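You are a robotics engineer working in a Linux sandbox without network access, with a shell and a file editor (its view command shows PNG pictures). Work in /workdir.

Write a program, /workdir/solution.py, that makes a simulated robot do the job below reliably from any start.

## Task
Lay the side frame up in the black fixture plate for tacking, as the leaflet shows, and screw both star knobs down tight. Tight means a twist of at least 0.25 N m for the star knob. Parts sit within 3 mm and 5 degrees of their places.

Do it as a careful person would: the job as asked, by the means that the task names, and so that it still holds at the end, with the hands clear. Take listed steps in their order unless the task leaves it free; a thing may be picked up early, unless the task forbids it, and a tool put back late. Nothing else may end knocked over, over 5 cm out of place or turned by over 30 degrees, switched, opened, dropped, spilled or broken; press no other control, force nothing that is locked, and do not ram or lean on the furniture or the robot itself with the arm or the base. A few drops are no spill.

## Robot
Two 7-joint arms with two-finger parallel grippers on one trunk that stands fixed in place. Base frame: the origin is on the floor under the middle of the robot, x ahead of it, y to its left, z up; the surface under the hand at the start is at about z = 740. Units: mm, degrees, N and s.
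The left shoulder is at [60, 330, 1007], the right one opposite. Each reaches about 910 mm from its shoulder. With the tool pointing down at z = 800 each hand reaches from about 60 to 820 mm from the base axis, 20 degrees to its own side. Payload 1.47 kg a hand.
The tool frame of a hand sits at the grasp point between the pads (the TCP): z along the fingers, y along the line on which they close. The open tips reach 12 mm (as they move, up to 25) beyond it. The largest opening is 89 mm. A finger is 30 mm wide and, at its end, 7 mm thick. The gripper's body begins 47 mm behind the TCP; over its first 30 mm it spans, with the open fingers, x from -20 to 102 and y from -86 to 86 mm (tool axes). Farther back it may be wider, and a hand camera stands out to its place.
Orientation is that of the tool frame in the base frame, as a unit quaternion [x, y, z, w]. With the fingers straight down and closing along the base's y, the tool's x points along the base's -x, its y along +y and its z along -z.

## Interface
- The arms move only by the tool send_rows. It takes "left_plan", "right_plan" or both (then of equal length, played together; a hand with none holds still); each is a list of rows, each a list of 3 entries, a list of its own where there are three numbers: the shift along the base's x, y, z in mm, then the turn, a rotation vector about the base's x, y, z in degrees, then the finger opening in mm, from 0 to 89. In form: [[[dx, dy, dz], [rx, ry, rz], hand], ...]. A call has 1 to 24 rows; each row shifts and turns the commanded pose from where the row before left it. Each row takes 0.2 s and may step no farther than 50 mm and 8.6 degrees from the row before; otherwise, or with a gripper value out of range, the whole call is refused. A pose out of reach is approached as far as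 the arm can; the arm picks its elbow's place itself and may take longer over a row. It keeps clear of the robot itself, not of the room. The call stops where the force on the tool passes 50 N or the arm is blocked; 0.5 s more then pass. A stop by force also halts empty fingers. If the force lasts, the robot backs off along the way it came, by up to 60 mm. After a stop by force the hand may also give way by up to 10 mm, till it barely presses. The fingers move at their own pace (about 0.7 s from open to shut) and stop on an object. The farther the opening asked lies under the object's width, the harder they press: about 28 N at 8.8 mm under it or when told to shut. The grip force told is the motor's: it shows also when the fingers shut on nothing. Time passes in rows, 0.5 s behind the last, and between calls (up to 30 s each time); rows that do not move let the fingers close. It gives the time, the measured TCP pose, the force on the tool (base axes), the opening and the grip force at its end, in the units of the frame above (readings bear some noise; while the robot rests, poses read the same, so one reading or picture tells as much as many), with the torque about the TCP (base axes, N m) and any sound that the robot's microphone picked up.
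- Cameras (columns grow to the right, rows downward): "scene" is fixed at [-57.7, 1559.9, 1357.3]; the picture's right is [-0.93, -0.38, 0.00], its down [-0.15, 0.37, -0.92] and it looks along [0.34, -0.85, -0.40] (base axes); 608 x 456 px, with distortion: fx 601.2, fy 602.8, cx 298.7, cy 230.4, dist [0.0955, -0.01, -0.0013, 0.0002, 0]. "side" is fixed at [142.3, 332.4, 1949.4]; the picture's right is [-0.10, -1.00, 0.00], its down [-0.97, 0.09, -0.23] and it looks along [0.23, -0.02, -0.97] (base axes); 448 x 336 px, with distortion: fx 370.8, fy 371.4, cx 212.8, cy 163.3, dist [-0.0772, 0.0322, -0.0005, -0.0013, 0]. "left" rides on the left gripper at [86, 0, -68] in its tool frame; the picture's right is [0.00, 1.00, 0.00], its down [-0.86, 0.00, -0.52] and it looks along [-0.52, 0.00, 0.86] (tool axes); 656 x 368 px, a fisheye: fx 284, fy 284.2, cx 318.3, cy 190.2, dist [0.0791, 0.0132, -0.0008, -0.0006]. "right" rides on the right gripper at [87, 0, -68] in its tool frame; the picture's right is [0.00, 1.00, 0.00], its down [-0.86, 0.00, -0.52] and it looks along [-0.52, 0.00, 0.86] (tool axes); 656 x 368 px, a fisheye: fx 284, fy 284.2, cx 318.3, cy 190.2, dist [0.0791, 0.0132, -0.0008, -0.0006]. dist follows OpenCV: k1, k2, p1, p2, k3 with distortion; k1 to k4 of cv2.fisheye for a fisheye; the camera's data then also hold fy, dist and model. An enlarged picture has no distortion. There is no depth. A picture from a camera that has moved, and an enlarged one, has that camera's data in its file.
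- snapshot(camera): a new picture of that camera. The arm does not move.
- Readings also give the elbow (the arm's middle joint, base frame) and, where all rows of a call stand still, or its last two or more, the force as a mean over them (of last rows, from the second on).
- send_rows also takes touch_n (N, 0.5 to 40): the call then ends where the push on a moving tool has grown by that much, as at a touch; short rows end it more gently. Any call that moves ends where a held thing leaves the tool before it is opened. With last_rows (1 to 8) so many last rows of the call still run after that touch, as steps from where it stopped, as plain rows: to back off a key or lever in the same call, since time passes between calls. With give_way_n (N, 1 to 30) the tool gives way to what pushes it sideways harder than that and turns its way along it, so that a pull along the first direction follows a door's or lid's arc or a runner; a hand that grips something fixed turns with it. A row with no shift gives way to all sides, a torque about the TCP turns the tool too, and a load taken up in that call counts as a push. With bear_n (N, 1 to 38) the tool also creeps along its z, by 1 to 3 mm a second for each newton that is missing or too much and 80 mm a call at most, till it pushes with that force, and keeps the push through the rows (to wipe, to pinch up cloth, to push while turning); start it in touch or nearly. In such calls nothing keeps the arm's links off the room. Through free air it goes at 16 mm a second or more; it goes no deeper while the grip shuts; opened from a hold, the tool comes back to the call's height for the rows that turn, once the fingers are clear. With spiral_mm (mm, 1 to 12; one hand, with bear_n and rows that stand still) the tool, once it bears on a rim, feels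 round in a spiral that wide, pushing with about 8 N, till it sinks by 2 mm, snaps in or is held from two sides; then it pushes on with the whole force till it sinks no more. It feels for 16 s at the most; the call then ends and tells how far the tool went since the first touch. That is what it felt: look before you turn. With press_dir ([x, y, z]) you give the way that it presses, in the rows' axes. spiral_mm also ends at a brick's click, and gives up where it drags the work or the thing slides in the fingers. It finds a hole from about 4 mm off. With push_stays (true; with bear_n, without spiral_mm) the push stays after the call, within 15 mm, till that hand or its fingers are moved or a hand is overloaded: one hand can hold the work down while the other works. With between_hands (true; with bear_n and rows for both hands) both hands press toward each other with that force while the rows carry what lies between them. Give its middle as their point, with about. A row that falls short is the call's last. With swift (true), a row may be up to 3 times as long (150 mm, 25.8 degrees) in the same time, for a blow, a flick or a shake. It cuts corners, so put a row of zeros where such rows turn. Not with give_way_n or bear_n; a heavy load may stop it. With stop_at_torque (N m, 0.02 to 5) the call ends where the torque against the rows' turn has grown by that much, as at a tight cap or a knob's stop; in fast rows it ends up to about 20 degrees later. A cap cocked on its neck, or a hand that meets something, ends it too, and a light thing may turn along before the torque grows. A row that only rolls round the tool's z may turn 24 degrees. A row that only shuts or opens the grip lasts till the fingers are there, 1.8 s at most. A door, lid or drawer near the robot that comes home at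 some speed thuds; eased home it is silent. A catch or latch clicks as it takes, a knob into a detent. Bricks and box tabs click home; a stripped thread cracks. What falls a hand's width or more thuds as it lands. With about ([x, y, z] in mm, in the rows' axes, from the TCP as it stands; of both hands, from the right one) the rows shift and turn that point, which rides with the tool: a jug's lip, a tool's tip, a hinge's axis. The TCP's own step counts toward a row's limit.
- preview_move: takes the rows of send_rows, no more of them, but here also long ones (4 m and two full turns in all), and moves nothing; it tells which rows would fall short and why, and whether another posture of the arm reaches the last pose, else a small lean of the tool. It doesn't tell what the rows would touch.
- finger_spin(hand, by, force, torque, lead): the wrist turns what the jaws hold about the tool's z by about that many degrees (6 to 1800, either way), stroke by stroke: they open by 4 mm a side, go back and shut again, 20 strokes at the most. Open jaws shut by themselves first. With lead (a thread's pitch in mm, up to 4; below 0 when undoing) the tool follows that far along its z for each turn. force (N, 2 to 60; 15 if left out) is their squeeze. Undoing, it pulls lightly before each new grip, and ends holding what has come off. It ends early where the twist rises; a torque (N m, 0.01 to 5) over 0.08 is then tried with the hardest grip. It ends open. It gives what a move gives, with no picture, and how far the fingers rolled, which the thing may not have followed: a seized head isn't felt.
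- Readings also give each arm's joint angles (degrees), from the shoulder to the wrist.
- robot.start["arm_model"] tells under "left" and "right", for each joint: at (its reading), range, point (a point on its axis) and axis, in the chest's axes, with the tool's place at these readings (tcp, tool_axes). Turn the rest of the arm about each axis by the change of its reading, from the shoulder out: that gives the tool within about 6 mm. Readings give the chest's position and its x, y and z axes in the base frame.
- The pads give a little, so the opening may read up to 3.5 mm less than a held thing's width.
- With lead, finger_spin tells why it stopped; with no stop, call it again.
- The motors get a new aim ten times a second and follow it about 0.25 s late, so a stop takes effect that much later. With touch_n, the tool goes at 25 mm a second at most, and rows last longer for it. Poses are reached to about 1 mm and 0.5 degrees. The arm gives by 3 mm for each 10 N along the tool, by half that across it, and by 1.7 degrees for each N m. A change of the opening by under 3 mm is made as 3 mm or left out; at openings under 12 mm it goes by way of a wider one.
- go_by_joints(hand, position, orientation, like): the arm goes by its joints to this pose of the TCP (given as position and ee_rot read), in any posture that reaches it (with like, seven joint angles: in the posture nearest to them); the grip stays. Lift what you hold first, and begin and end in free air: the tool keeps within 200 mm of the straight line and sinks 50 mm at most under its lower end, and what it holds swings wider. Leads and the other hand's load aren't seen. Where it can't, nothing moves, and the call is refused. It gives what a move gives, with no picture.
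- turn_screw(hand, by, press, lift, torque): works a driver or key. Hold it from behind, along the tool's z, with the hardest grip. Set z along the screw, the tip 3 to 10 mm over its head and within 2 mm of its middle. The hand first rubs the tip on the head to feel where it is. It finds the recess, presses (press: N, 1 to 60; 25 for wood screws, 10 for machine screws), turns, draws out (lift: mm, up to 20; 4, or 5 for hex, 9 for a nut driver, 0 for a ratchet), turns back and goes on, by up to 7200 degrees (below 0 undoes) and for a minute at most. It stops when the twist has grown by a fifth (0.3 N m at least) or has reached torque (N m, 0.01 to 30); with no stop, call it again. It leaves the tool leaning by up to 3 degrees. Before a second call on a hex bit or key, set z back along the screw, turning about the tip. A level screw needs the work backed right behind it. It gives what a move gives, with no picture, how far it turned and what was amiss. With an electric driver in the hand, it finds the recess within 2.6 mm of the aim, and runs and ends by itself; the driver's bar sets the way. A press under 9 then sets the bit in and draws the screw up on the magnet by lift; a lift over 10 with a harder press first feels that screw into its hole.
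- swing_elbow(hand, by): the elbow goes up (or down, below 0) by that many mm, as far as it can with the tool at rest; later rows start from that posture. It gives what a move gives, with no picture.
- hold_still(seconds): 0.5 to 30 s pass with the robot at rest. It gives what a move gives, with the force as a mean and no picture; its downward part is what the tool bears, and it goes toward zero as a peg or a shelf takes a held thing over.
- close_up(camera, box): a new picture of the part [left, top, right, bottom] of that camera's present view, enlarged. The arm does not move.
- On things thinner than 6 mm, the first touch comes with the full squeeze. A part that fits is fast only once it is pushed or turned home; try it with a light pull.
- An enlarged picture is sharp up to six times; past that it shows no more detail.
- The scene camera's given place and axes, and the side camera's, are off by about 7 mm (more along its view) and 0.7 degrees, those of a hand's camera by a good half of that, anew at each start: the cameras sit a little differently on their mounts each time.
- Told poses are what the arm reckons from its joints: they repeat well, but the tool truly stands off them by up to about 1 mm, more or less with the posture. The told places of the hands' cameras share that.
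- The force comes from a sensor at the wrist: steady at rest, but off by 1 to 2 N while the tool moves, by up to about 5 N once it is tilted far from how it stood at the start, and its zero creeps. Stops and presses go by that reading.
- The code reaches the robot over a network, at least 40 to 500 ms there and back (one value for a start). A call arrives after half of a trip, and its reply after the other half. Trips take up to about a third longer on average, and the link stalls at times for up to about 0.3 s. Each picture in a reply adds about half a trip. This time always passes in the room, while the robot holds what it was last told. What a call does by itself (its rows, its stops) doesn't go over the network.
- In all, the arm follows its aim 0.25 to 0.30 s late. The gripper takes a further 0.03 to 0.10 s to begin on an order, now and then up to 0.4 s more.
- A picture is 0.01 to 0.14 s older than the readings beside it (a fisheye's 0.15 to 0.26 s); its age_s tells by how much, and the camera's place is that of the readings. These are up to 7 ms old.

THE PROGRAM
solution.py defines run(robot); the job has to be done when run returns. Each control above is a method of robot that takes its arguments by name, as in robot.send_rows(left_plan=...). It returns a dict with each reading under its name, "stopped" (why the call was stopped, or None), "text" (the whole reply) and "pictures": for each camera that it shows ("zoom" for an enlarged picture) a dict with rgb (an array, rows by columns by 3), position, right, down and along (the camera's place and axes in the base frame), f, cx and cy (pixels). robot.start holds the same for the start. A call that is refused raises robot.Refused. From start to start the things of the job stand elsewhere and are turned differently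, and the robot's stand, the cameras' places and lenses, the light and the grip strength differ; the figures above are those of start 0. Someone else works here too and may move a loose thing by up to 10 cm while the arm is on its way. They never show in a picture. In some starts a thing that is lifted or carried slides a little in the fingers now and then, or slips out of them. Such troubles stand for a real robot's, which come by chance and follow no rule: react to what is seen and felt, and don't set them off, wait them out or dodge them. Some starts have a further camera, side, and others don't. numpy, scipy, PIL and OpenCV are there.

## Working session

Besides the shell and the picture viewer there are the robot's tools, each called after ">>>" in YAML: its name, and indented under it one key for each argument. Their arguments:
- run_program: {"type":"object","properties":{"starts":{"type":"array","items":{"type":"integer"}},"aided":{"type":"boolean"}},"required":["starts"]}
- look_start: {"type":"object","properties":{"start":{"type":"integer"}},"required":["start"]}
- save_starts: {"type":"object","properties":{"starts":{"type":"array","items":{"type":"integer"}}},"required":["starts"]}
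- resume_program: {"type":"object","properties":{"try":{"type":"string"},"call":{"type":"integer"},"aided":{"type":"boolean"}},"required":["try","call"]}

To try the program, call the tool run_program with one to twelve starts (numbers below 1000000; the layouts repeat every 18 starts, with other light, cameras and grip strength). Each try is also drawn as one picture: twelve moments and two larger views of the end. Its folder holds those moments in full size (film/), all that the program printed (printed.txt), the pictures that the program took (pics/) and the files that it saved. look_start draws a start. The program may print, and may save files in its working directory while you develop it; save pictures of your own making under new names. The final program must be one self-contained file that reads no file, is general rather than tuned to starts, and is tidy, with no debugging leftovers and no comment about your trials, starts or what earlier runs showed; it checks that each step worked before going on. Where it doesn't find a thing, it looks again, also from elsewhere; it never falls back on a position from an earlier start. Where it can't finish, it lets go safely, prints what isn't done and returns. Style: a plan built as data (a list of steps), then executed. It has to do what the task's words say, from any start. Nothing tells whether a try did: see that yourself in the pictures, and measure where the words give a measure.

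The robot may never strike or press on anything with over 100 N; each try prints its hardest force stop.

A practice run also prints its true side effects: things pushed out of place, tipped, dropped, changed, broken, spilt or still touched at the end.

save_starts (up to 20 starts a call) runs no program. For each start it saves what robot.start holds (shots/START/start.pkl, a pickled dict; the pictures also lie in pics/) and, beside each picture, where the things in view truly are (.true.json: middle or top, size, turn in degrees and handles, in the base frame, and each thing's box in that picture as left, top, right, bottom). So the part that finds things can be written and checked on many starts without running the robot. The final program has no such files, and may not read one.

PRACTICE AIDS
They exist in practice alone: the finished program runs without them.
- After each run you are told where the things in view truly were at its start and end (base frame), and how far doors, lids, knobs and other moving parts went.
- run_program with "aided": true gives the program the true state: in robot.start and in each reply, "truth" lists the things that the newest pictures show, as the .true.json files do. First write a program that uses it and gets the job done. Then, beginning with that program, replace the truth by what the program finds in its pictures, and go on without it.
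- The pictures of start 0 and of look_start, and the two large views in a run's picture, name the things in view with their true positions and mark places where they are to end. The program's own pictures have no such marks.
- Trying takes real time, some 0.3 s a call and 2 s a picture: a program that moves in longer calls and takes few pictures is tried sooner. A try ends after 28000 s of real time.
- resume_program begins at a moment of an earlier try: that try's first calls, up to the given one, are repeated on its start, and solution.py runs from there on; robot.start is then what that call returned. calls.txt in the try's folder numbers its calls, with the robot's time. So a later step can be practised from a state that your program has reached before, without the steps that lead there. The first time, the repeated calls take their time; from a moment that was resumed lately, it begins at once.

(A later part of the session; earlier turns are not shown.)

```bash
cd /workdir && ls && wc -l src/*.py && cat src/z_debug.py | head -120 && ls runs 2>/dev/null | tail -20; cat tr.sh seg.sh
```

```text
build.sh
dev.py
ed.py
m0.py
m1.py
m2.py
m3.py
m4.py
mont.py
pics
runs
seg.sh
shots
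solution.py
src
start0
t1.py
t10.py
t11.py
t12.py
t13.py
t14.py
t15.py
t16.py
t17.py
t18.py
t19.py
t2.py
t20.py
t21.py
t22.py
t23.py
t24.py
t25.py
t26.py
t27.py
t28.py
t29.py
t3.py
t30.py
t31.py
t4.py
t5.py
t6.py
t7.py
t8.py
t9.py
tmp
tr.py
tr.sh
tv.py
x1.py
x2.py
x3.py
x4.py
x5.py
x6.py
xlib.py
  117 src/a_geom.py
  161 src/b_parts.py
  275 src/c_view.py
   91 src/d_kin.py
  310 src/e_hand.py
   99 src/f_tipped.py
   76 src/g_bench.py
  231 src/h_plan.py
  464 src/i_job.py
  145 src/z_debug.py
 1969 total


# ---- development hooks (not part of the final program)
import pickle as _pk, traceback as _tb, os as _os
np.set_printoptions(precision=2, suppress=True, linewidth=200)
_log = open("trace.txt", "w", buffering=1)
_views = open("views.pkl", "wb")
_state = {"t": 0, "n": 0, "calls": 0}
def dbg(*a): print(f"[{_state['t']:.0f}|{_state['calls']}]", *a, file=_log)
def _p(p): return np.round(np.r_[p[:3, 3], heading(p), lean(p)], 1)
_note = Hand.note
def _n(h, r):
    _state["t"] = r.get("t", 0); _state["calls"] += 1; _state["text"] = r.get("text", "")
    try: return _note(h, r)
    finally: dbg("    .", h.side[0], _p(h.pose), "J", np.round(h.joints).astype(int), "F", r[h.side + "_wrist_force"], "M", r[h.side + "_moment"], "gap", h.gap, (r.get("stopped") or "")[:90], *([f"SOUND {r[k]}" for k in r if "sound" in k and r[k]]))
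Hand.note = _n
_drive = Hand.drive
def _d(h, poses):
    try: _drive(h, poses)
    except Trouble as e:
        dbg("DRIVE", e, "goal", _p(poses[-1]), "n", len(poses), h.chain.solve(poses[-1])); raise
Hand.drive = _d
_send = Hand.send
def _s(h, poses, **o):
    r = _send(h, poses, **o)
    if not r and "bear_n" not in o and distance(h.pose, poses[-1]) >= 5: dbg("SHORT", _p(poses[-1]), len(poses), repr(_state["text"][-200:]))
    return r
Hand.send = _s
_vi = View.__init__
def _v(v, picture, tool, opening, mount):
    _vi(v, picture, tool, opening, mount); _state["calls"] += 1
    p = dict(picture); p["rgb"] = None; p["call"] = _state["calls"] - 2
    p["rgb"] = cv2.imencode(".png", picture["rgb"])[1]
    v.number = _state["n"]; _state["n"] += 1
    _pk.dump((p, tool, opening, mount), _views); _views.flush(); dbg("VIEW", v.number)
View.__init__ = _v
def _wrap(cls, name, before=None, after=None):
    f = getattr(cls, name)
    def g(*a, **k):
        x = before(*a, **k) if before else None
        r = f(*a, **k)
        if after: after(x, r, *a, **k)
        return r
    setattr(cls, name, staticmethod(g) if isinstance(cls.__dict__[name], staticmethod) else g)
def _six(m): return np.r_[m[:3, 3], turn_of(m)]
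_fits = open("fits.pkl", "wb")
_fit = fit
def fit(views, edges, pose, spread, about=None):
    r = _fit(views, edges, pose, spread, about)
    who = _tb.extract_stack(limit=3)[-2].name
    if who in ("refit", "measure_slide", "sight"):
        a = pose if about is None else about
        name = [k for k, v in globals().items() if isinstance(v, Shape) and v.edges is edges][0]
        dbg("FIT", who, name, "view", views[0].number, "d", _six(inverse(a) @ r @ inverse(pose) @ a), "sup", np.array(support(views, edges, r)))
        _pk.dump((who, name, views[0].number, pose, r, spread, about), _fits); _fits.flush()
    return r
_wrap(Job, "carry_out", lambda j, s: dbg("STEP", s))
_ti = Trouble.__init__
def _t(e, m, *a): Exception.__init__(e, m); dbg("TROUBLE", m)
Trouble.__init__ = _t
def _m(j, r): dbg("MOVE", r.thing.shape.name, r.hand.side, "direct" if r.step else "ASIDE", round(r.cost, 1), "pick", _p(r.thing.pose @ r.reach), r.opening, "put", _p(r.seat @ r.grip), r.release)
_wrap(Job, "pick", _m)
_wrap(Job, "drag", lambda j, r: dbg("DRAG", r.thing.shape.name, r.hand.side, _p(r.thing.pose), "to", _p(r.seat), "tool", _p(r.thing.pose @ r.reach)))
_wrap(Hand, "lower", None, lambda x, r, h, seat: dbg("LOWER", h.part.shape.name, r, "off", _six(inverse(seat) @ h.pose @ h.held)))
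_wrap(Hand, "screw_down", lambda *a: _state["calls"], lambda x, r, h, f: dbg("SCREW", _state["calls"] - x, h.pose[2, 3] - f))
def _state_dump(j):
    dbg("SURVEY", [_p(p) for p in j.plates.values()], [h.mount for h in j.hands], {s.name: n for s, n in j.missing().items()})
    _pk.dump(dict(fixed=[(t.shape.name, t.pose) for t in j.bench.fixed], loose=[(t.shape.name, t.pose) for t in j.bench.loose], outline=j.bench.outline,
                  plates=list(j.plates.values()), mounts=[h.mount for h in j.hands], start={k: v for k, v in j.left.robot.start.items() if k != "pictures"}), open("bench.pkl", "wb"))
_wrap(Scout, "survey", None, lambda x, r, j: _state_dump(j))
_scores = []
_examine = examine
def examine(*a):
    r = _examine(*a); _scores.append(round(float(r[0]), 2)); return r
_wrap(Bench, "find", lambda *a: _scores.clear(), lambda x, r, b, v, s, *a: dbg("FIND", s.name, [tuple(np.round(_p(t.pose)[[0, 1, 3]]).tolist()) for t in r], sorted(_scores)[::-1][:6]))
_wrap(Bench, "strike_off", lambda b, v: list(b.loose), lambda x, r, b, v: [dbg("STRUCK", t.shape.name, _p(t.pose)) for t in x if t not in b.loose])
def _truth(r):
    tr = r.get("truth")
    if isinstance(tr, dict): tr = tr.get("things", tr)
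    return tr
_look = Hand.look
class _Spy:
    def __init__(s, r): s.__dict__["r"] = r
    def __getattr__(s, n):
        f = getattr(s.r, n)
        if n != "close_up": return f
        def g(**k):
            r = f(**k); _state["truth"] = _truth(r); return r
        return g
_fallen = open("fallen.pkl", "wb")
_any = fit_any_pose
def _ff(b, views, shape, spot): _state["things"] = [(t.shape.name, t.pose) for t in b.fixed + b.loose]; _state["outline"] = b.outline
_wrap(Bench, "find_fallen", _ff)
def fit_any_pose(views, masks, shape, relief, centre):
    pose, s = _any(views, masks, shape, relief, centre)
    mid = apply(pose, shape.middle); tr = _state.get("truth") or []
    t = min(tr, key=lambda t: np.linalg.norm(np.array(t["centre"]) - mid), default={})
    dbg("ANY", shape.name, [v.number for v in views], "spot", centre, "sure", round(s, 2), "mid", mid, "z", pose[:3, 2], "truth", t.get("name"), t.get("centre"), t.get("tilt"))
    _pk.dump((shape.name, [v.number for v in views], centre, _state["things"], _state["outline"], pose, s, tr), _fallen); _fallen.flush()
    return pose, s
DROP = 0.08
DROP2 = 0.35
_lower = Hand.lower
def _lw(h, seat):
    key = ("seat", _state.get("step"))
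    if key not in _dropped:
        _dropped.add(key)
        if _rng.random() < DROP2:
            name = h.part.shape.name; h.send([raised(h.pose, _rng.uniform(0, 12)) @ frame(*_rng.normal(size=2) * 0.7)]); h.release(h.part.width + 8)
            dbg("INJECTED at seat", name, _p(h.pose))
            raise Lost(f"the {name} was dropped over its seat for a test", h.pose)
    return _lower(h, seat)
Hand.lower = _lw
TUBE_OFF = 0
def _off(j, h, seat):
    if h.part is TUBES and TUBE_OFF:
        d = TUBE_OFF * _rng.choice([-1, 1]); h.held = h.held @ frame(-d); dbg("OFFSET", d * seat[0, 0])
_wrap(Job, "put", _off)
_wrap(Hand, "bearing_side", None, lambda x, r, h: dbg("BEARS", r))
_wrap(Bench, "strange_spot", None, lambda x, r, b, v, s, c, but: dbg("SPOT", s.name, [w.number for w in v], r))
019_start17
020_start36
020_start38
020_start42
020_start49
020_start50
020_start52
021_start49
021_start50
022_start42
022_start43
022_start51
022_start55
022_start57
022_start62
023_start40
023_start41
023_start45
023_start46
023_start47
#!/bin/bash
# tr.sh RUN [from [to]]: events of a run by call number
grep -v '    \. \|VIEW\|\[\] \[\]$\|FIT sight\|LOWER.*True' runs/$1/trace.txt | awk -F'[|\\]]' -v a=${2:-0} -v b=${3:-99999} '$2>=a && $2<=b' | sed 's/  */ /g; s/\[ /[/g; s/ (the readings.*//' | cut -c1-${4:-190}
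#!/bin/bash
# seg.sh run from to : trace lines between call numbers
awk -F'[][|]' -v a=$2 -v b=$3 '$3>=a && $3<=b' runs/$1/trace.txt | grep -v "SPY" | sed 's/  */ /g; s/stopped in row//; s/(left hand)://; s/the force on the tool changed.*/TOUCH/; s/the torque grew.*/TORQUE/' | cut -c1-${4:-150}
```

```bash
cd /workdir && cat src/i_job.py
```

```text
# ---------------------------------------------------------------- the job

# Where the cameras look, in the plate's frame: x, y, yaw from the arm's bearing, tilt.
CALIBRATION = {
    "left": [(60, 130, 310, 0), (-60, 130, 220, 10), (0, 0, 180, 31), (-60, -130, 140, 10), (60, -130, 50, 0)],
    "right": [(50, -140, 310, 0), (-60, 0, 200, 25), (-60, -140, 140, 10), (0, -60, 50, 0)]}
# Points of the bench to look at, in the plate's frame; the right hand takes their mirror images.
SURVEY = [(-170, 150), (-120, 480), (140, 430)]
SECOND_SURVEY = [(120, 100), (-200, 0), (-200, 320), (0, 300), (-150, 620), (100, 620), (280, 330)]
# The sides from which a missing part is looked for: yaw from the arm's bearing, tilt.
FROM_AFAR = [(290, 20), (180, 31), (70, 20)]
FROM_NEAR = [(60, 0), (180, 31), (180, 0), (300, 0)]
# Where parts are set down: least and most distance from the shoulder, least distance from the bench's edges.
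# The first zone is for tipped parts, which call for a tilted hand.
ZONES = [(340, 540, 80), (290, 640, 50), (270, 715, 20)]


class Scout:
    """Finds things with the hand cameras, and keeps the list of them."""

    def __init__(self, robot):
        self.left, self.right = self.hands = [Hand(robot, "left"), Hand(robot, "right")]
        self.working = self.right
        self.bench = Bench(self.hands)
        self.plates = {}  # the plate's pose as each hand reckons it

    def use(self, hand):
        """Only one hand at a time is over the middle of the bench."""
        if self.working is not hand:
            self.working.park(self.bench.relief())
            self.working = hand
        return hand

    def look_down(self, hand, point, away, twist=180, tilt=31):
        yaw = hand.chain.polar(np.array(point))[0] + twist
        return self.use(hand).look_at(point, away, self.bench.relief(), yaw, tilt)

    def find_plate(self):
        """Looks for the plate till a view shows all three seats, so that one pose plainly stands out."""
        for x, y in ((500, 230), (550, 50), (500, 430), (400, 150)):
            views = [self.look_down(self.left, [x, y, BENCH], 460, 270)]
            peaks = candidates(views, PLATE, Chart([x - 300, y - 350], [x + 300, y + 350], 3))
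            if peaks and peaks[0][0] > 1.2 * max([0.4] + [score for score, _ in peaks[1:]]):
                return fit(views, PLATE.edges, peaks[0][1], [14, 14, 0, 0, 0, 3]), views
        raise Trouble("the fixture plate was not found")

    def find_leaflet(self, views, guess):
        """Its foot tells the line on which it stands, and the green beside it tells where on that line."""
        def green(pose):
            points = apply(pose @ SHEET, list(product(range(10, 80, 10), range(-210, 211, 5), [0])))
            return sum(look_up(view, view.clear * view.colours["green"], points).sum() for view in views)

        chart = Chart(guess[:2, 3] - [55, 550], guess[:2, 3] + [230, 550], 3)
        feet = [fit(views, LEAFLET.edges, pose, [10, 25, 0, 0, 0, 3])
                for _, pose in candidates(views, LEAFLET, chart)[:4]]
        foot = max(feet, key=lambda pose: support(views, LEAFLET.edges, pose)[0], default=guess)
        return min((foot @ frame(y=y) for y in range(-200, 201, 4)), key=green)

    def survey(self):
        """Finds the plate, calibrates both hand cameras on it and lists all that stands on the bench."""
        for hand in self.hands:
            hand.straighten(self.bench.relief())
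        pose, first = self.find_plate()
        plate, leaflet, seen = Thing(PLATE, pose), Thing(LEAFLET, frame(170) @ pose), []
        self.bench.fixed += [plate, leaflet]
        for hand, views in ((self.left, first), (self.right, [])):
            views += [self.look_down(hand, apply(plate.pose, [x, y, 25]), 250, twist, tilt)
                      for x, y, twist, tilt in CALIBRATION[hand.side]]
            self.plates[hand], hand.mount = calibrate(views, plate.pose)
            if support(views, PLATE.edges, self.plates[hand])[0] < 0.5:
                raise Trouble(f"the {hand.side} camera's pictures of the plate do not agree")
            plate.pose = self.plates[self.left]
            seen += views + [self.look_down(hand, apply(plate.pose, [x, y * hand.chain.sense, 0]), 450)
                             for x, y in SURVEY]
        self.bench.map_outline(seen)
        leaflet.pose = self.find_leaflet(seen, leaflet.pose)
        self.bench.fixed += self.bench.find(seen, RACK, 1)
        self.take_stock(seen)
        self.search()

    def loose(self, part):
        return [thing for thing in self.bench.loose if thing.shape is part.shape]

    def missing(self):
        """How many parts of each kind are not accounted for."""
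        shapes = [thing.shape for thing in self.bench.fixed + self.bench.loose]
        counts = {part.shape: count - shapes.count(part.shape) for part, count in STOCK.items()}
        return {shape: count for shape, count in counts.items() if count}

    def strays(self):
        return [thing for thing in self.bench.loose if thing.tipped]

    def take_stock(self, views):
        """Lists the missing parts that these views show standing on the bench."""
        for shape, count in self.missing().items():
            self.bench.loose += self.bench.find(views, shape, count)

    def nearest_hand(self, point):
        return min(self.hands, key=lambda hand: abs(hand.chain.polar(point)[1] - 450) - 150 * (hand is self.working))

    def look_round(self, hand, point, away, sides):
        """Views of the point from several sides; the list of the things that stand there is brought up to date."""
        views = []
        for twist, tilt in sides:
            with suppress(Trouble):
                views.append(self.look_down(hand, point, away, twist, tilt))
        if len(views) < 2:
            raise Trouble(f"the {hand.side} hand cannot look round there")
        self.bench.strike_off(views)
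        self.take_stock(views)
        return views

    def identify(self, shape, spot):
        """Looks closely at something strange, and lists it if it is a thing of this shape."""
        views = self.look_round(self.nearest_hand(spot), spot, 230 + shape.radius, FROM_NEAR)
        thing = shape in self.missing() and self.bench.find_fallen(views, shape, spot)
        if thing:
            self.bench.loose.append(thing)

    def search(self):
        """Looks for the missing parts where they were last, and then all over the bench.

        It breaks off at a stray part, since that may lie on the others.
        """
        bench, visited, strays = self.bench, [], self.strays()
        stops = [(self.nearest_hand(lead), np.r_[lead[:2], BENCH]) for lead in bench.leads[::-1]]
        stops += [(hand, apply(self.plates[self.left], [x, y * hand.chain.sense, 0]))
                  for hand in sorted(self.hands, key=lambda hand: hand is not self.working)
                  for x, y in SECOND_SURVEY + SURVEY]
        for hand, point in stops:
            if not self.missing() or self.strays() != strays:
                break
            with suppress(Trouble):
                views = self.look_round(hand, point, 370, FROM_AFAR)
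                for shape in 2 * list(self.missing()):
                    if shape in self.missing() and self.strays() == strays:
                        spot = bench.strange_spot(views, shape, point, [at for seen, at in visited if seen is shape])
                        if spot is not None:
                            visited.append((shape, spot))
                            self.identify(shape, spot)
        if not self.missing() or self.strays() == strays:
            bench.leads.clear()

    def refit(self, view, thing, shift):
        pose = fit([view], thing.shape.edges, thing.pose, leeway(thing.shape, shift))
        if support([view], thing.shape.edges, pose)[0] < 0.4:
            self.bench.forget(thing)
            raise Lost(f"the {thing.shape.name} is no longer where it was", thing.pose)
        thing.pose = pose

    def inspect(self, move):
        """Looks at a thing and its neighbours from above before reaching for it."""
        thing, shape = move.thing, move.thing.shape
        view = self.use(move.hand).look_at(apply(thing.pose, [0, 0, shape.level]), 200 + 0.55 * shape.radius,
                                           self.bench.relief(), heading(thing.pose @ move.reach))
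        self.refit(view, thing, 5)
        if self.bench.strike_off([view]):
            raise Trouble(f"something near the {shape.name} has been moved")

    def sight(self, hand, shape, seat):
        """The pose of the part that lies on or about this seat, or None."""
        for (turn, tilt), spread in zip(((0, 20), (90, 5), (-90, 5)), (4, 8, 12)):
            view = hand.look_at(apply(seat, [0, 0, shape.level]), 190 + 0.55 * shape.radius, self.bench.relief(),
                                heading(hand.pose) + turn, tilt)
            pose = fit([view], shape.edges, seat, leeway(shape, spread))
            if support([view], shape.edges, pose)[0] > 0.42:
                return pose
        return None


class Planner(Scout):
    """Chooses what to take next, with which hand and how."""

    def move_to(self, thing, seats_for, step=None):
        relief = self.bench.relief(without=[thing])
        moves = [best_move(hand, thing, seats_for(hand), relief, step) for hand in self.hands]
        return cheapest(move and replace(move, cost=move.cost + 8 * (move.hand is self.right)) for move in moves)

    def direct_move(self, step, thing):
        if thing.tipped or thing.shape is not step.part.shape:
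            return None
        return self.move_to(thing, lambda hand: alike(thing.shape, self.plates[hand] @ step.place), step)

    def built(self, steps):
        return [Thing(step.part.shape, self.plates[self.left] @ step.place) for step in steps]

    def free_seats(self, hand, thing):
        """Free places on the bench where this hand can take the thing with ease, the nearest first."""
        part, relief = HANDLING[thing.shape], self.bench.relief(adding=self.built(PLAN))
        points, grip = cloud(part.shape.solids) + [0, 0, 16], part.grips[0][1]
        spots = [frame(x, y, BENCH) for x, y in product(range(200, 860, 25), range(-500, 950, 25))]
        spots = sorted((spot for spot in spots if relief.lift(apply(spot, [[0, 0, 16]])) < 0),
                       key=lambda spot: apart(spot, thing.pose))
        for near, far, margin in ZONES[not thing.tipped:]:
            seats = (spot @ frame(yaw=yaw) for spot in spots if near < hand.chain.polar(spot[:3, 3])[1] < far
                     for yaw in range(0, 360, 15 if part is RAILS else 30))
            seats = list(islice((
                seat for seat in seats if relief.lift(apply(seat, points)) < 0
                and all(within(self.bench.outline, corner) > margin for corner in apply(seat, part.shape.corners))
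                and finger_room(part, seat @ grip, relief)[0] == 0 and can_work_at(hand, seat @ grip, relief)), 200))
            if len(seats) > 10:
                break
        return seats

    def aside_move(self, thing):
        """Sets a thing down where the left hand takes it with ease; a tipped one is first turned upright."""
        seats = lru_cache(lambda hand: self.free_seats(hand, thing))
        move = self.move_to(thing, lambda hand: seats(hand if thing.tipped else self.left))
        return cost_of(move) > DRAG and self.drag_move(thing) or move and replace(move, cost=move.cost + DETOUR)

    def drag_move(self, thing):
        """Slides a thing that the fingers cannot get round to where they can; a standing pin would topple."""
        if thing.shape is PIN and lean(thing.pose) < 30:
            return None
        moves = (move for hand in self.hands for move in drags(hand, thing, self.bench.relief(without=[thing])))
        move = cheapest(replace(move, cost=move.cost + self.ease(replace(thing, pose=move.seat), [thing]))
                        for move in islice(moves, 30))
        return move if cost_of(move) < np.inf else None

    def ease(self, thing, without=(), adding=()):
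        """The cost of taking the thing, if the bench were so changed."""
        relief = self.bench.relief([thing, *without], adding)
        return min(cost_of(next(picks(hand, thing, relief), None)) for hand in self.hands)

    def hemmed_in_later(self, step):
        """A part that is easy to take now, but will not be once the frame stands beside it."""
        plate = apply(self.plates[self.left], PLATE.solids[0][:4])[:, :2]
        for thing in self.bench.loose:
            earlier = list(takewhile(lambda other: other.part.shape is not thing.shape, PLAN))
            near = max(within(plate, corner) for corner in apply(thing.pose, thing.shape.corners)) > -45
            if near and step in earlier and not thing.tipped:
                gone = [other for other in self.bench.loose if other.shape in {done.part.shape for done in earlier}]
                later = self.ease(thing, gone, self.built(earlier))
                if later > AWKWARD and self.ease(thing) < min(later - DETOUR, 2 * AWKWARD):
                    return thing
        return None

    def clearing_moves(self, thing):
        """Moves that set aside a neighbour of the thing, each with the cost of taking the thing afterwards."""
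        for other in self.bench.loose:
            if 0 < apart(other.pose, thing.pose) < other.shape.radius + thing.shape.radius + 40:
                after = self.ease(thing, [other])
                move = after < self.ease(thing) - DETOUR and self.aside_move(other)
                if move:
                    yield replace(move, cost=move.cost + after)

    def choose(self, step, things):
        """The move that takes one of the things to the step's place, or else prepares that."""
        move = cheapest(self.direct_move(step, thing) for thing in things)
        if cost_of(move) > AWKWARD:
            move = cheapest([move] + [self.aside_move(thing) for thing in things if not (move and thing.set_aside)])
        if cost_of(move) > AWKWARD + DETOUR:
            move = cheapest([move] + [other for thing in things for other in self.clearing_moves(thing)])
        return move

    def next_move(self, step):
        """Strays come first, then what the frame would hem in, then the step's own part."""
        move = self.choose(step, self.strays())
        hemmed_in = not move and self.hemmed_in_later(step)
        return move or hemmed_in and self.aside_move(hemmed_in) or self.choose(step, self.loose(step.part))


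class Job(Planner):
    """Carries the steps out."""

    def __init__(self, robot):
        super().__init__(robot)
        self.placed = {}   # for each step the thing in its place, and the hand that put it there
        self.home = set()  # the steps whose part was felt to be down, or tight

    def pick(self, move):
        hand, thing, relief = self.use(move.hand), move.thing, self.bench.relief()
        hand.snags.append(thing.pose @ move.reach)
        near = backed_off(thing.pose @ move.reach)
        rise = max(30, relief.lift(apply(near, hand_cloud(Hand.WIDE, move.opening))))
        hand.travel(raised(near, rise), relief)
        if not thing.tipped:
            self.refit(hand.look(), thing, 4)
        goal = thing.pose @ move.reach
        hand.move(raised(backed_off(goal), rise))
        hand.set_fingers(move.opening)
        hand.feel([backed_off(goal), goal], 8)
        if hand.pose[2, 3] > goal[2, 3] + 3:
            if thing.tipped:
                self.bench.forget(thing)
            raise Lost(f"the fingers met something on their way to the {thing.shape.name}", goal)
        hand.settle(goal)
        self.bench.forget(thing)
        hand.grasp(move.part, goal, move.grip)

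    def drag(self, move):
        """Slides the thing under the fingertips; where it has ended is then looked up anew."""
        hand, start, relief = self.use(move.hand), move.thing.pose @ move.reach, self.bench.relief()
        hand.travel(raised(start, max(30, relief.lift(apply(start, hand_cloud(Hand.WIDE, move.opening))))), relief)
        hand.set_fingers(move.opening)
        hand.feel([raised(start, -15)], 3)
        self.bench.lose(move.thing)
        goal = move.seat @ inverse(move.thing.pose) @ hand.pose
        hand.send(hand.line(hand.pose, goal, 6), bear_n=6, press_dir=[0, 0, -1])
        hand.rise(self.bench.relief(adding=[move.thing, replace(move.thing, pose=move.seat)]))

    def put(self, hand, seat):
        """Brings the held part over its seat and feels it home."""
        part = hand.part
        hand.travel(hand.holding_at(raised(seat, part.entry + part.slack + 22)), self.bench.relief())
        for _ in range(4):
            over = hand.holding_at(raised(seat, part.entry + 10))
            hand.feel([over], 6)
            hand.settle(over)
            if hand.lower(seat):
                return
            if part is TUBES:  # one end has caught on a rail
                seat = seat @ frame(-1.5 * np.sign(hand.bearing_side() @ seat[:3, 0]))
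            elif part.entry:
                hand.feel_round()
                if hand.lower(seat):
                    return
            hand.move(raised(hand.pose, part.entry + 14 - hand.height_over(seat)), 10)
        raise Trouble(f"the {part.shape.name} did not go home")

    def lay(self, hand, seat, release):
        """Sets the held part down on the bench."""
        shape = hand.part.shape
        hand.travel(hand.holding_at(raised(seat, hand.part.slack + 35)), self.bench.relief())
        hand.feel([hand.holding_at(raised(seat, -10))], 5, 3)
        if lean(seat) < 1:
            self.bench.loose.append(Thing(shape, seat, set_aside=True))
        else:
            self.bench.leads.append(seat[:3, 3])
        hand.release(release)
        hand.done()
        if abs(hand.pose[2, 1]) > 0.3:  # a finger is under the part
            hand.move(hand.pose @ frame(z=-30), 6)
        hand.rise(self.bench.relief(adding=[Thing(shape, seat)]))

    def seat_of(self, step, hand):
        """Where the step's part is to end, as this hand reckons it."""
        return self.plates[hand] @ raised(step.place, -step.travel)

    def book(self, step, hand):
        """Lists the step's part as being in its place."""
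        self.bench.fixed.append(Thing(step.part.shape, self.seat_of(step, hand)))
        self.placed[step] = self.bench.fixed[-1], hand

    def let_go(self, move):
        """Leaves the held part in its place; a knob is first screwed down."""
        hand, step = move.hand, move.step
        self.book(step, hand)
        if step.travel:
            hand.screw_down((self.seat_of(step, hand) @ move.grip)[2, 3])
        self.home.add(step)
        hand.release(move.release)
        hand.done()
        hand.rise(self.bench.relief())

    def deliver(self, move):
        """Takes the thing and brings it to its seat."""
        hand = move.hand
        self.pick(move)
        hand.rise(self.bench.relief())
        if not move.step:
            self.lay(hand, move.seat, move.release)
            return
        try:
            self.put(hand, move.seat)
        except Lost:
            if apart(hand.pose, move.seat @ move.grip) < 12:  # it may have dropped into its place
                self.book(move.step, hand)
            raise
        self.let_go(move)

    def fetch(self, step):
        """Makes one move towards having the step's part in its place."""
        if self.bench.leads or not self.loose(step.part):
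            self.search()
        move = self.next_move(step)
        if move and not move.thing.tipped:
            self.inspect(move)
            move = self.choose(step, [move.thing]) if move.step else self.aside_move(move.thing)
        if not move:
            for thing in self.strays():
                self.bench.lose(thing)
            raise Trouble(f"no {step.part.shape.name} can be taken")
        if move.part:
            self.deliver(move)
        else:
            self.drag(move)

    def check(self, step):
        """Tells whether the part sits in its place; if it lies askew or was not felt home, it is set right."""
        thing, hand = self.placed[step]
        shape, seat, move = thing.shape, self.seat_of(step, hand), None
        seen = self.sight(self.use(hand), shape, seat)
        if seen is not None:
            turned = abs(heading(inverse(seat) @ seen)) if shape.period > 60 else 0
            if step in self.home and apart(seen, seat) < 2.6 and turned < 3.5:
                return True
            thing.pose = raised(seen, step.travel / 2)
            seat = thing.pose if shape.period <= 60 else seat
            move = len(hand.snags) < 5 and best_move(hand, thing, [seat], self.bench.relief(without=[thing]), step)
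        self.home.discard(step)
        if not move:
            self.bench.forget(self.placed.pop(step)[0])
            raise Lost(f"the {shape.name} is not in its place", seat)
        self.pick(move)
        if not step.travel:
            hand.feel([hand.holding_at(seat)], 10, 1)
            hand.lower(seat)
        self.let_go(move)
        return False

    def set_down(self, hand):
        """Lays what the hand holds on a free place of the bench."""
        part, grip, relief = hand.part, inverse(hand.held), self.bench.relief()
        _, _, rest = min(part.grips, key=lambda known: distance(known[1], grip))
        hand.rise(relief)
        for place in self.free_seats(hand, Thing(part.shape, hand.pose @ hand.held)):
            crowding, release = finger_room(part, raised(place @ rest @ grip, 6), relief)
            if crowding < DETOUR and can_work_at(hand, place @ rest @ grip, relief):
                self.lay(hand, place @ rest, release)
                return
        raise Trouble(f"there is no place to set the {part.shape.name} down")

    def free_hand(self):
        hand = self.working
        if hand.part:
            self.set_down(hand)
        elif hand.opening < hand.gap - 3:
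            hand.release(min(hand.gap + 11, Hand.WIDE))
        hand.rise(self.bench.relief())

    def carry_out(self, step):
        for _ in range(14):
            try:
                self.free_hand()
                if step not in self.placed:
                    self.fetch(step)
                if step in self.placed and self.check(step):
                    return
            except Trouble as trouble:
                print(f"{step}: {trouble}")
                if isinstance(trouble, Lost):
                    self.bench.leads.append(trouble.where)
        raise Trouble(f"too many tries at the {step}")

    def stand_clear(self):
        with suppress(Trouble):
            self.free_hand()
        with suppress(Trouble):
            self.working.park(self.bench.relief())


def run(robot):
    job, steps = Job(robot), PLAN + LOOK_OVER
    try:
        job.survey()
        while steps:
            job.carry_out(steps[0])
            steps = steps[1:]
    except Trouble as trouble:
        print(f"Stopped: {trouble}. Not done:", ", ".join(map(str, dict.fromkeys(steps))))
    job.stand_clear()
```

```bash
cd /workdir && cat src/e_hand.py; sed -n 120,150p src/z_debug.py
```

```text
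def cloud(solids):
    """Points on the bounding boxes of the solids."""
    points = []
    for solid in solids:
        low, high = solid.min(axis=0), solid.max(axis=0)
        counts = np.clip(np.ceil((high - low) / 5), 1, 10).astype(int)
        shares = np.indices(counts + 1).reshape(3, -1).T / counts
        points.append(low + (high - low) * shares[(shares % 1 == 0).any(axis=1)])
    return np.vstack(points)


@lru_cache(maxsize=None)
def hand_cloud(*openings):
    return np.unique(np.vstack([cloud(gripper(opening)) for opening in openings]), axis=0)


class Relief:
    """The heights of the things on the bench, widened by several margins."""
    chart = Chart([-100, -900], [1200, 1200])
    margins = np.array([0, 1.5, 3, 6, 9, 21])

    def __init__(self, things, outline):
        self.outline, heights = outline, np.full(self.chart.size, BENCH, np.float32)
        for solid in sorted((solid for thing in things for solid in thing.solids), key=lambda solid: solid[:, 2].max()):
            self.chart.paint(heights, solid, solid[:, 2].max())
        sizes = (2 * self.margins / self.chart.step + 1).astype(int)
        self.layers = np.dstack([cv2.dilate(heights, cv2.getStructuringElement(cv2.MORPH_ELLIPSE, (size, size)))
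                                 for size in sizes])
        self.cores = cv2.erode(heights, np.ones((5, 5), np.uint8))

    def cells(self, points):
        cells = np.clip(np.round(self.chart.cells(points)).astype(int), 0, np.subtract(self.chart.size, 1))
        return cells[..., 0], cells[..., 1]

    def height(self, points):
        """The height of what is surely under each point."""
        return self.cores[self.cells(points)]

    def depths(self, points):
        return (self.layers[self.cells(points)] - points[:, 2:]).max(axis=0)

    def room(self, points):
        """The widest margin that the points keep to all sides; below 0 if they touch something."""
        return max(self.margins[self.depths(points) < -0.8], default=-1)

    def lift(self, points):
        """How far the points have to rise to pass everything safely."""
        return self.depths(points)[-1] + 15


class Hand:
    """One arm with its gripper and camera."""
    WIDE = 89.0

    def __init__(self, robot, side):
        self.robot, self.side = robot, side
        self.chain = Chain(robot.start, side)
        self.mount = np.zeros(6)
        self.opening = self.WIDE
        self.part = self.held = None
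        self.snags = []    # the poses at which it has tried to take a part in vain
        self.wary = 0.0    # how much higher it travels, after it has met something unknown
        self.note(robot.start)

    def note(self, reply):
        self.pose = frame(*reply[self.side + "_position"])
        self.pose[:3, :3] = Rotation.from_quat(reply[self.side + "_ee_rot"]).as_matrix()
        self.joints = np.array(reply[self.side + "_joint angles"])
        self.gap, self.force = reply[self.side + "_opening"], np.linalg.norm(reply[self.side + "_wrist_force"])
        self.moment, stopped = np.array(reply[self.side + "_moment"]), reply.get("stopped") or ""
        if self.part and ("left the tool" in stopped or self.gap < self.opening + 1.2):
            name, self.part = self.part.shape.name, None
            raise Lost(f"the {name} slipped out of the fingers", self.pose)
        return stopped

    # ---- moving

    def send(self, poses, **options):
        """One call with a row for each pose; tells why it stopped, if it did."""
        rows = [[(b[:3, 3] - a[:3, 3]).tolist(), turn_of(b @ inverse(a)).tolist(), float(self.opening)]
                for a, b in zip([self.pose] + poses, poses)]
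        try:
            return self.note(self.robot.send_rows(**{self.side + "_plan": rows}, **options))
        except self.robot.Refused as refusal:
            raise Trouble(f"a move of the {self.side} hand was refused: {refusal}") from refusal

    def follow(self, poses, **options):
        """Moves through the poses, taking them up again where a call fell short; tells why it stopped."""
        hitches = 0
        while poses:
            stopped = self.send(poses[:24], **options)
            if stopped:
                return stopped
            misses = [distance(self.pose, pose) for pose in poses[:24]]
            if misses[-1] < 5:
                poses = poses[24:]
            elif self.force > 7:
                return "it bears on something"
            elif hitches < 2:
                hitches, nearest = hitches + 1, int(np.argmin(misses))
                poses = self.line(self.pose, poses[nearest]) + poses[nearest + 1:]
            else:
                raise Trouble(f"the {self.side} hand does not reach")
        return ""

    @staticmethod
    def line(start, goal, step=49.0):
        """Evenly spaced poses from start to goal."""
        shift, turn = goal[:3, 3] - start[:3, 3], turn_of(goal @ inverse(start))
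        count = int(max(np.linalg.norm(shift) / step, np.linalg.norm(turn) / 8.3)) + 1
        return [between(start, goal, share) for share in np.linspace(0, 1, count + 1)[1:]]

    def drive(self, poses):
        """Follows the poses through free air and comes to rest at the last."""
        legs = zip([self.pose] + poses, poses + poses[-1:])
        stopped = self.follow([pose for start, goal in legs for pose in self.line(start, goal)])
        if stopped:
            self.wary += 15
            raise Trouble(f"the {self.side} hand did not get through: {stopped}")

    def move(self, goal, step=30.0):
        self.drive(self.line(self.pose, goal, step))

    def feel(self, goals, force, step=4.0):
        """Moves gently through the goals, till it touches something."""
        legs = zip([self.pose] + goals, goals)
        self.follow([pose for start, goal in legs for pose in self.line(start, goal, step)], touch_n=force)

    def settle(self, goal):
        """Creeps sideways till it is in line with the goal; by halves, since small steps overshoot."""
        for _ in range(3):
            if apart(self.pose, goal) < 0.45:
                break
            self.send([between(self.pose, raised(goal, self.pose[2, 3] - goal[2, 3]), 0.5)])

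    def twist(self, angle, shift, step, **options):
        """Turns about the upright through the TCP; tells whether it was stopped."""
        x, y, z = self.pose[:3, 3]
        shares = np.linspace(0, 1, int(np.ceil(abs(angle) / step)) + 1)[1:]
        return bool(self.follow([frame(x, y, z + t * shift, t * angle) @ frame(-x, -y, -z) @ self.pose
                                 for t in shares], **options))

    def body(self):
        """Points on the hand and on what it holds, as far out as that may slide, in the tool's frame."""
        points = hand_cloud(round(self.gap))
        if self.part:
            points = np.vstack([points, apply(raised(self.held, self.part.slack), cloud(self.part.shape.solids))])
        return points

    def rise(self, relief):
        """Goes straight up till it is clear of everything."""
        lift = min(relief.lift(apply(self.pose, self.body())) + self.wary, self.chain.headroom(self.pose))
        if lift > 0:
            self.move(raised(self.pose, lift), 15)

    def route(self, goal, relief, pull):
        """A way round the shoulder with its cost, or None.

        An empty hand stays high. A part is carried low, slowly and away from the bench's edges.
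        """
        poses, body = self.chain.arc(self.pose, goal, self.joints[6], pull, 30 if self.part else 46), self.body()
        needs = np.array([relief.lift(apply(pose, body)) for pose in poses])
        rooms = np.array([self.chain.headroom(pose) for pose in poses])
        heights = np.array([pose[2, 3] for pose in poses])
        if np.any((np.maximum(needs, 0) > rooms)[1:]) or needs.max() > 280:
            return None
        needs += self.wary
        if self.part:
            floors, count = heights + needs, np.arange(len(poses))
            floors[[0, -1]] = np.maximum(floors, heights)[[0, -1]]
            floors = np.max(floors - 25 * np.maximum(np.abs(count - count[:, None]) - 1, 0), axis=1)
            risk = 3 * np.mean([max(0, 80 - within(relief.outline, pose[:3, 3])) for pose in poses])
        else:
            floors, risk = np.maximum(heights, np.max((heights + needs)[needs > 0], initial=BENCH)), 0
        lifts = np.minimum(floors - heights, np.maximum(rooms, 0))
        return floors.mean() + risk + abs(pull) / 4, [raised(pose, lift) for pose, lift in zip(poses, lifts)]

    def travel(self, goal, relief):
        """Goes up as far as the way needs, round the shoulder, and down to the goal."""
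        routes = [self.route(goal, relief, pull) for pull in (0, 60, -60, 130, -130, 200)]
        if not any(routes):
            raise Trouble(f"the {self.side} hand has no free way")
        _, poses = min(filter(None, routes), key=lambda route: route[0])
        up = self.line(self.pose, poses[0], 30) + poses[:1] if poses[0][2, 3] > self.pose[2, 3] + 1 else []
        down = poses[-1:] + self.line(poses[-1], goal, 30) if poses[-1][2, 3] > goal[2, 3] + 1 else []
        self.drive(up + poses[1:] + down)

    def straighten(self, relief):
        """Brings a drifting elbow back up, where the hand has room for it."""
        joints = self.chain.solve(self.pose)
        if joints is None or abs(self.joints[2]) < 15:
            return
        sweep = [self.chain.forward(self.joints + t * (joints - self.joints))[0] for t in (0.25, 0.5, 0.75)]
        if all(relief.lift(apply(pose, self.body())) < 0 for pose in sweep):
            orientation = Rotation.from_matrix(self.pose[:3, :3]).as_quat()
            with suppress(self.robot.Refused):
                self.note(self.robot.go_by_joints(hand=self.side, position=self.pose[:3, 3].tolist(),
                                                  orientation=orientation.tolist(), like=joints.tolist()))
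            self.send([self.pose])

    def park(self, relief):
        side = self.chain.sense
        self.travel(pointing_down(300, 640 * side, 1070, 130 * side), relief)

    # ---- looking

    def viewpoints(self, point, away, yaw, tilt, relief):
        """Poses from which the camera looks at the point, those nearest to this yaw first."""
        bearing, radius = self.chain.polar(point)
        for shift, turn in product((0, 50, 100, 160), sorted(range(-180, 180, 20), key=abs)):
            aim = self.chain.around(bearing, radius + shift * np.sign(500 - radius))
            pose = pointing_down(*aim, point[2], yaw + turn, tilt)
            pose = pose @ frame(pitch=-31) @ frame(z=-away) @ frame(pitch=31) @ inverse(EYE)
            if (self.chain.headroom(pose) > 60 and self.chain.solve(pose) is not None
                    and relief.lift(apply(pose, hand_cloud(self.WIDE))) < 0):
                yield pose

    def look_at(self, point, away, relief, yaw, tilt=31.0):
        for goal in islice(self.viewpoints(np.array(point), away, yaw, tilt, relief), 0, 9, 3):
            with suppress(Trouble):
                self.travel(goal, relief)
                self.straighten(relief)
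                return self.look()
        raise Trouble(f"the {self.side} hand cannot look there")

    def look(self):
        if not self.part and self.opening != self.WIDE:
            self.set_fingers(self.WIDE)
        picture = self.robot.close_up(camera=self.side, box=[144, 0, 512, 368])["pictures"]["zoom"]
        return View(picture, self.pose, self.gap, self.mount)

    # ---- holding

    def set_fingers(self, opening):
        self.opening = opening
        self.send([self.pose])

    def shut_on(self, part):
        self.set_fingers(max(0, part.width - 12))
        if not part.width - 4.5 < self.gap < part.width + 4.5:
            raise Lost(f"the fingers did not shut on the {part.shape.name}", self.pose)

    def grasp(self, part, goal, grip):
        """Shuts the fingers on the part; they centre it between them."""
        self.shut_on(part)
        x, _, z = apply(inverse(self.pose), goal[:3, 3])
        self.part, self.held = part, frame(x, 0, z) @ inverse(grip)

    def release(self, opening):
        self.part = None
        self.set_fingers(opening)

    def holding_at(self, pose):
        """The tool's pose that brings the held part to this pose."""
        return pose @ inverse(self.held)

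    def height_over(self, seat):
        return (self.pose @ self.held)[2, 3] - seat[2, 3]

    def measure_slide(self):
        """Sees how far the part has slid down between the pads."""
        views, edges = [self.look()], self.part.shape.edges
        guesses = [self.pose @ raised(self.held, slide) for slide in np.arange(5, 15 + 2 * self.part.slack, 15)]
        poses = [fit(views, edges, pose, [0, 0, 9, 0, 0, 0], frame(*pose[:3, 3])) for pose in guesses]
        pose = max(poses, key=lambda pose: support(views, edges, pose)[0])
        if support(views, edges, pose)[0] > 0.35:
            self.held = inverse(self.pose) @ pose

    def lower(self, seat):
        """Lowers the held part till it bears; tells whether it is then down on its seat."""
        self.feel([raised(self.pose, -self.height_over(seat) - 5)], 6, 2)
        if 2 < self.height_over(seat) < 9:
            self.feel([raised(self.pose, -self.height_over(seat) - 4)], 16, 2)
        if self.height_over(seat) > 7:
            self.measure_slide()
        return self.height_over(seat) < 7

    def feel_round(self):
        """Lets a part that bears on a rim find its hole or its pin."""
        self.send([self.pose] * 4, bear_n=10, spiral_mm=4, press_dir=[0, 0, -1])

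    def bearing_side(self):
        """Presses lightly, and tells in which level direction the held part bears."""
        free = self.moment
        self.send([raised(self.pose, -3)] * 3)
        return np.cross(UP, self.moment - free)

    def done(self):
        """Forgets the troubles that it had with the last part."""
        self.snags, self.wary = [], 0.0

    def screw_down(self, floor):
        """Turns the held knob clockwise, stroke by stroke, till it is tight; the TCP stays above the floor."""
        knob, top, turned = self.part, self.pose, 0.0
        self.part = None
        while turned < 4000:
            start, room = self.pose, 160 + self.chain.sense * self.joints[6]
            sweep = knob.shape.period * (room // knob.shape.period)
            height = top[2, 3] - THREAD_PITCH * (turned + sweep) / 360
            sink = np.clip(start[2, 3] - max(height, floor), 0, 2)
            stiff = self.twist(-sweep, -sink, 20 if height > floor + 2 else 8, stop_at_torque=0.4)
            turned += (heading(start) - heading(self.pose) + 20) % 360 - 20
            if stiff and self.twist(-16, 0, 2, stop_at_torque=0.25):
                return
            self.set_fingers(knob.width + 14)
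            room = 160 - self.chain.sense * self.joints[6]
            self.twist(knob.shape.period * (room // knob.shape.period), 0, 22)
            self.settle(frame(*top[:2, 3], self.pose[2, 3], heading(self.pose)) @ DOWN)
            self.shut_on(knob)
        raise Trouble(f"the {knob.shape.name} does not tighten")
_wrap(Bench, "strange_spot", None, lambda x, r, b, v, s, c, but: dbg("SPOT", s.name, [w.number for w in v], r))
_rng = np.random.default_rng()
_dropped = set()
_drive2 = Hand.drive
def _dd(h, poses):
    key = _state.get("step")
    if h.part and len(poses) > 6 and key not in _dropped and _tb.extract_stack(limit=2)[0].name == "travel":
        _dropped.add(key)
        if _rng.random() < DROP:
            legs = zip([h.pose] + poses, poses); poses = [p for a, b in legs for p in h.line(a, b)]
            n = int(_rng.integers(1, len(poses))); name = h.part.shape.name
            if n > 8: _drive2(h, poses[:n - 8]); poses = poses[n - 8:]; n = 8
            seq = poses[:n + 2]; w = h.part.width
            rows = [[(b[:3, 3] - a[:3, 3]).tolist(), turn_of(b @ inverse(a)).tolist(), float(h.opening if k < n - 2 else w + 8)] for k, (a, b) in enumerate(zip([h.pose] + seq, seq))]
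            h.part = None; h.opening = w + 8
            h.note(h.robot.send_rows(**{h.side + "_plan": rows}))
            dbg("INJECTED", name, _p(h.pose))
            raise Lost(f"the {name} was dropped for a test", h.pose)
    _drive2(h, poses)
Hand.drive = _dd
_wrap(Job, "carry_out", lambda j, s: _state.update(step=s))
_run = run
def run(robot):
    try: _run(_Spy(robot))
    except Exception:
        dbg(_tb.format_exc()); print("CRASH", _tb.format_exc()[-400:])
```

```bash
cd /workdir && ./tr.sh 023_start40 | grep -n "INJECTED\|TROUBLE\|STEP" | head -40
```

```text
10:[97|51] STEP pin (80, 140)
14:[162|72] STEP pin (80, -140)
18:[203|94] STEP pin (-80, 140)
22:[243|114] INJECTED at seat pin [522. 391.8 843.9 150. 26.9]
23:[243|114] TROUBLE the pin was dropped over its seat for a test
24:[248|118] TROUBLE the pin is not in its place
124:[1032|470] TROUBLE the left hand did not get through: it bears on something
131:[1079|489] TROUBLE the left hand did not get through: it bears on something
137:[1120|507] TROUBLE the left hand did not get through: it bears on something
144:[1163|527] TROUBLE the left hand did not get through: it bears on something
147:[1164|528] TROUBLE the left hand did not get through: it bears on something
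153:[1206|547] TROUBLE the left hand did not get through: it bears on something
160:[1250|568] TROUBLE the left hand did not get through: it bears on something
163:[1251|569] TROUBLE the left hand did not get through: it bears on something
169:[1292|588] TROUBLE the left hand did not get through: it bears on something
172:[1293|589] TROUBLE the left hand did not get through: it bears on something
178:[1335|608] TROUBLE the left hand did not get through: it bears on something
181:[1336|609] TROUBLE the left hand did not get through: it bears on something
183:[1336|609] TROUBLE too many tries at the pin (-80, 140)
```

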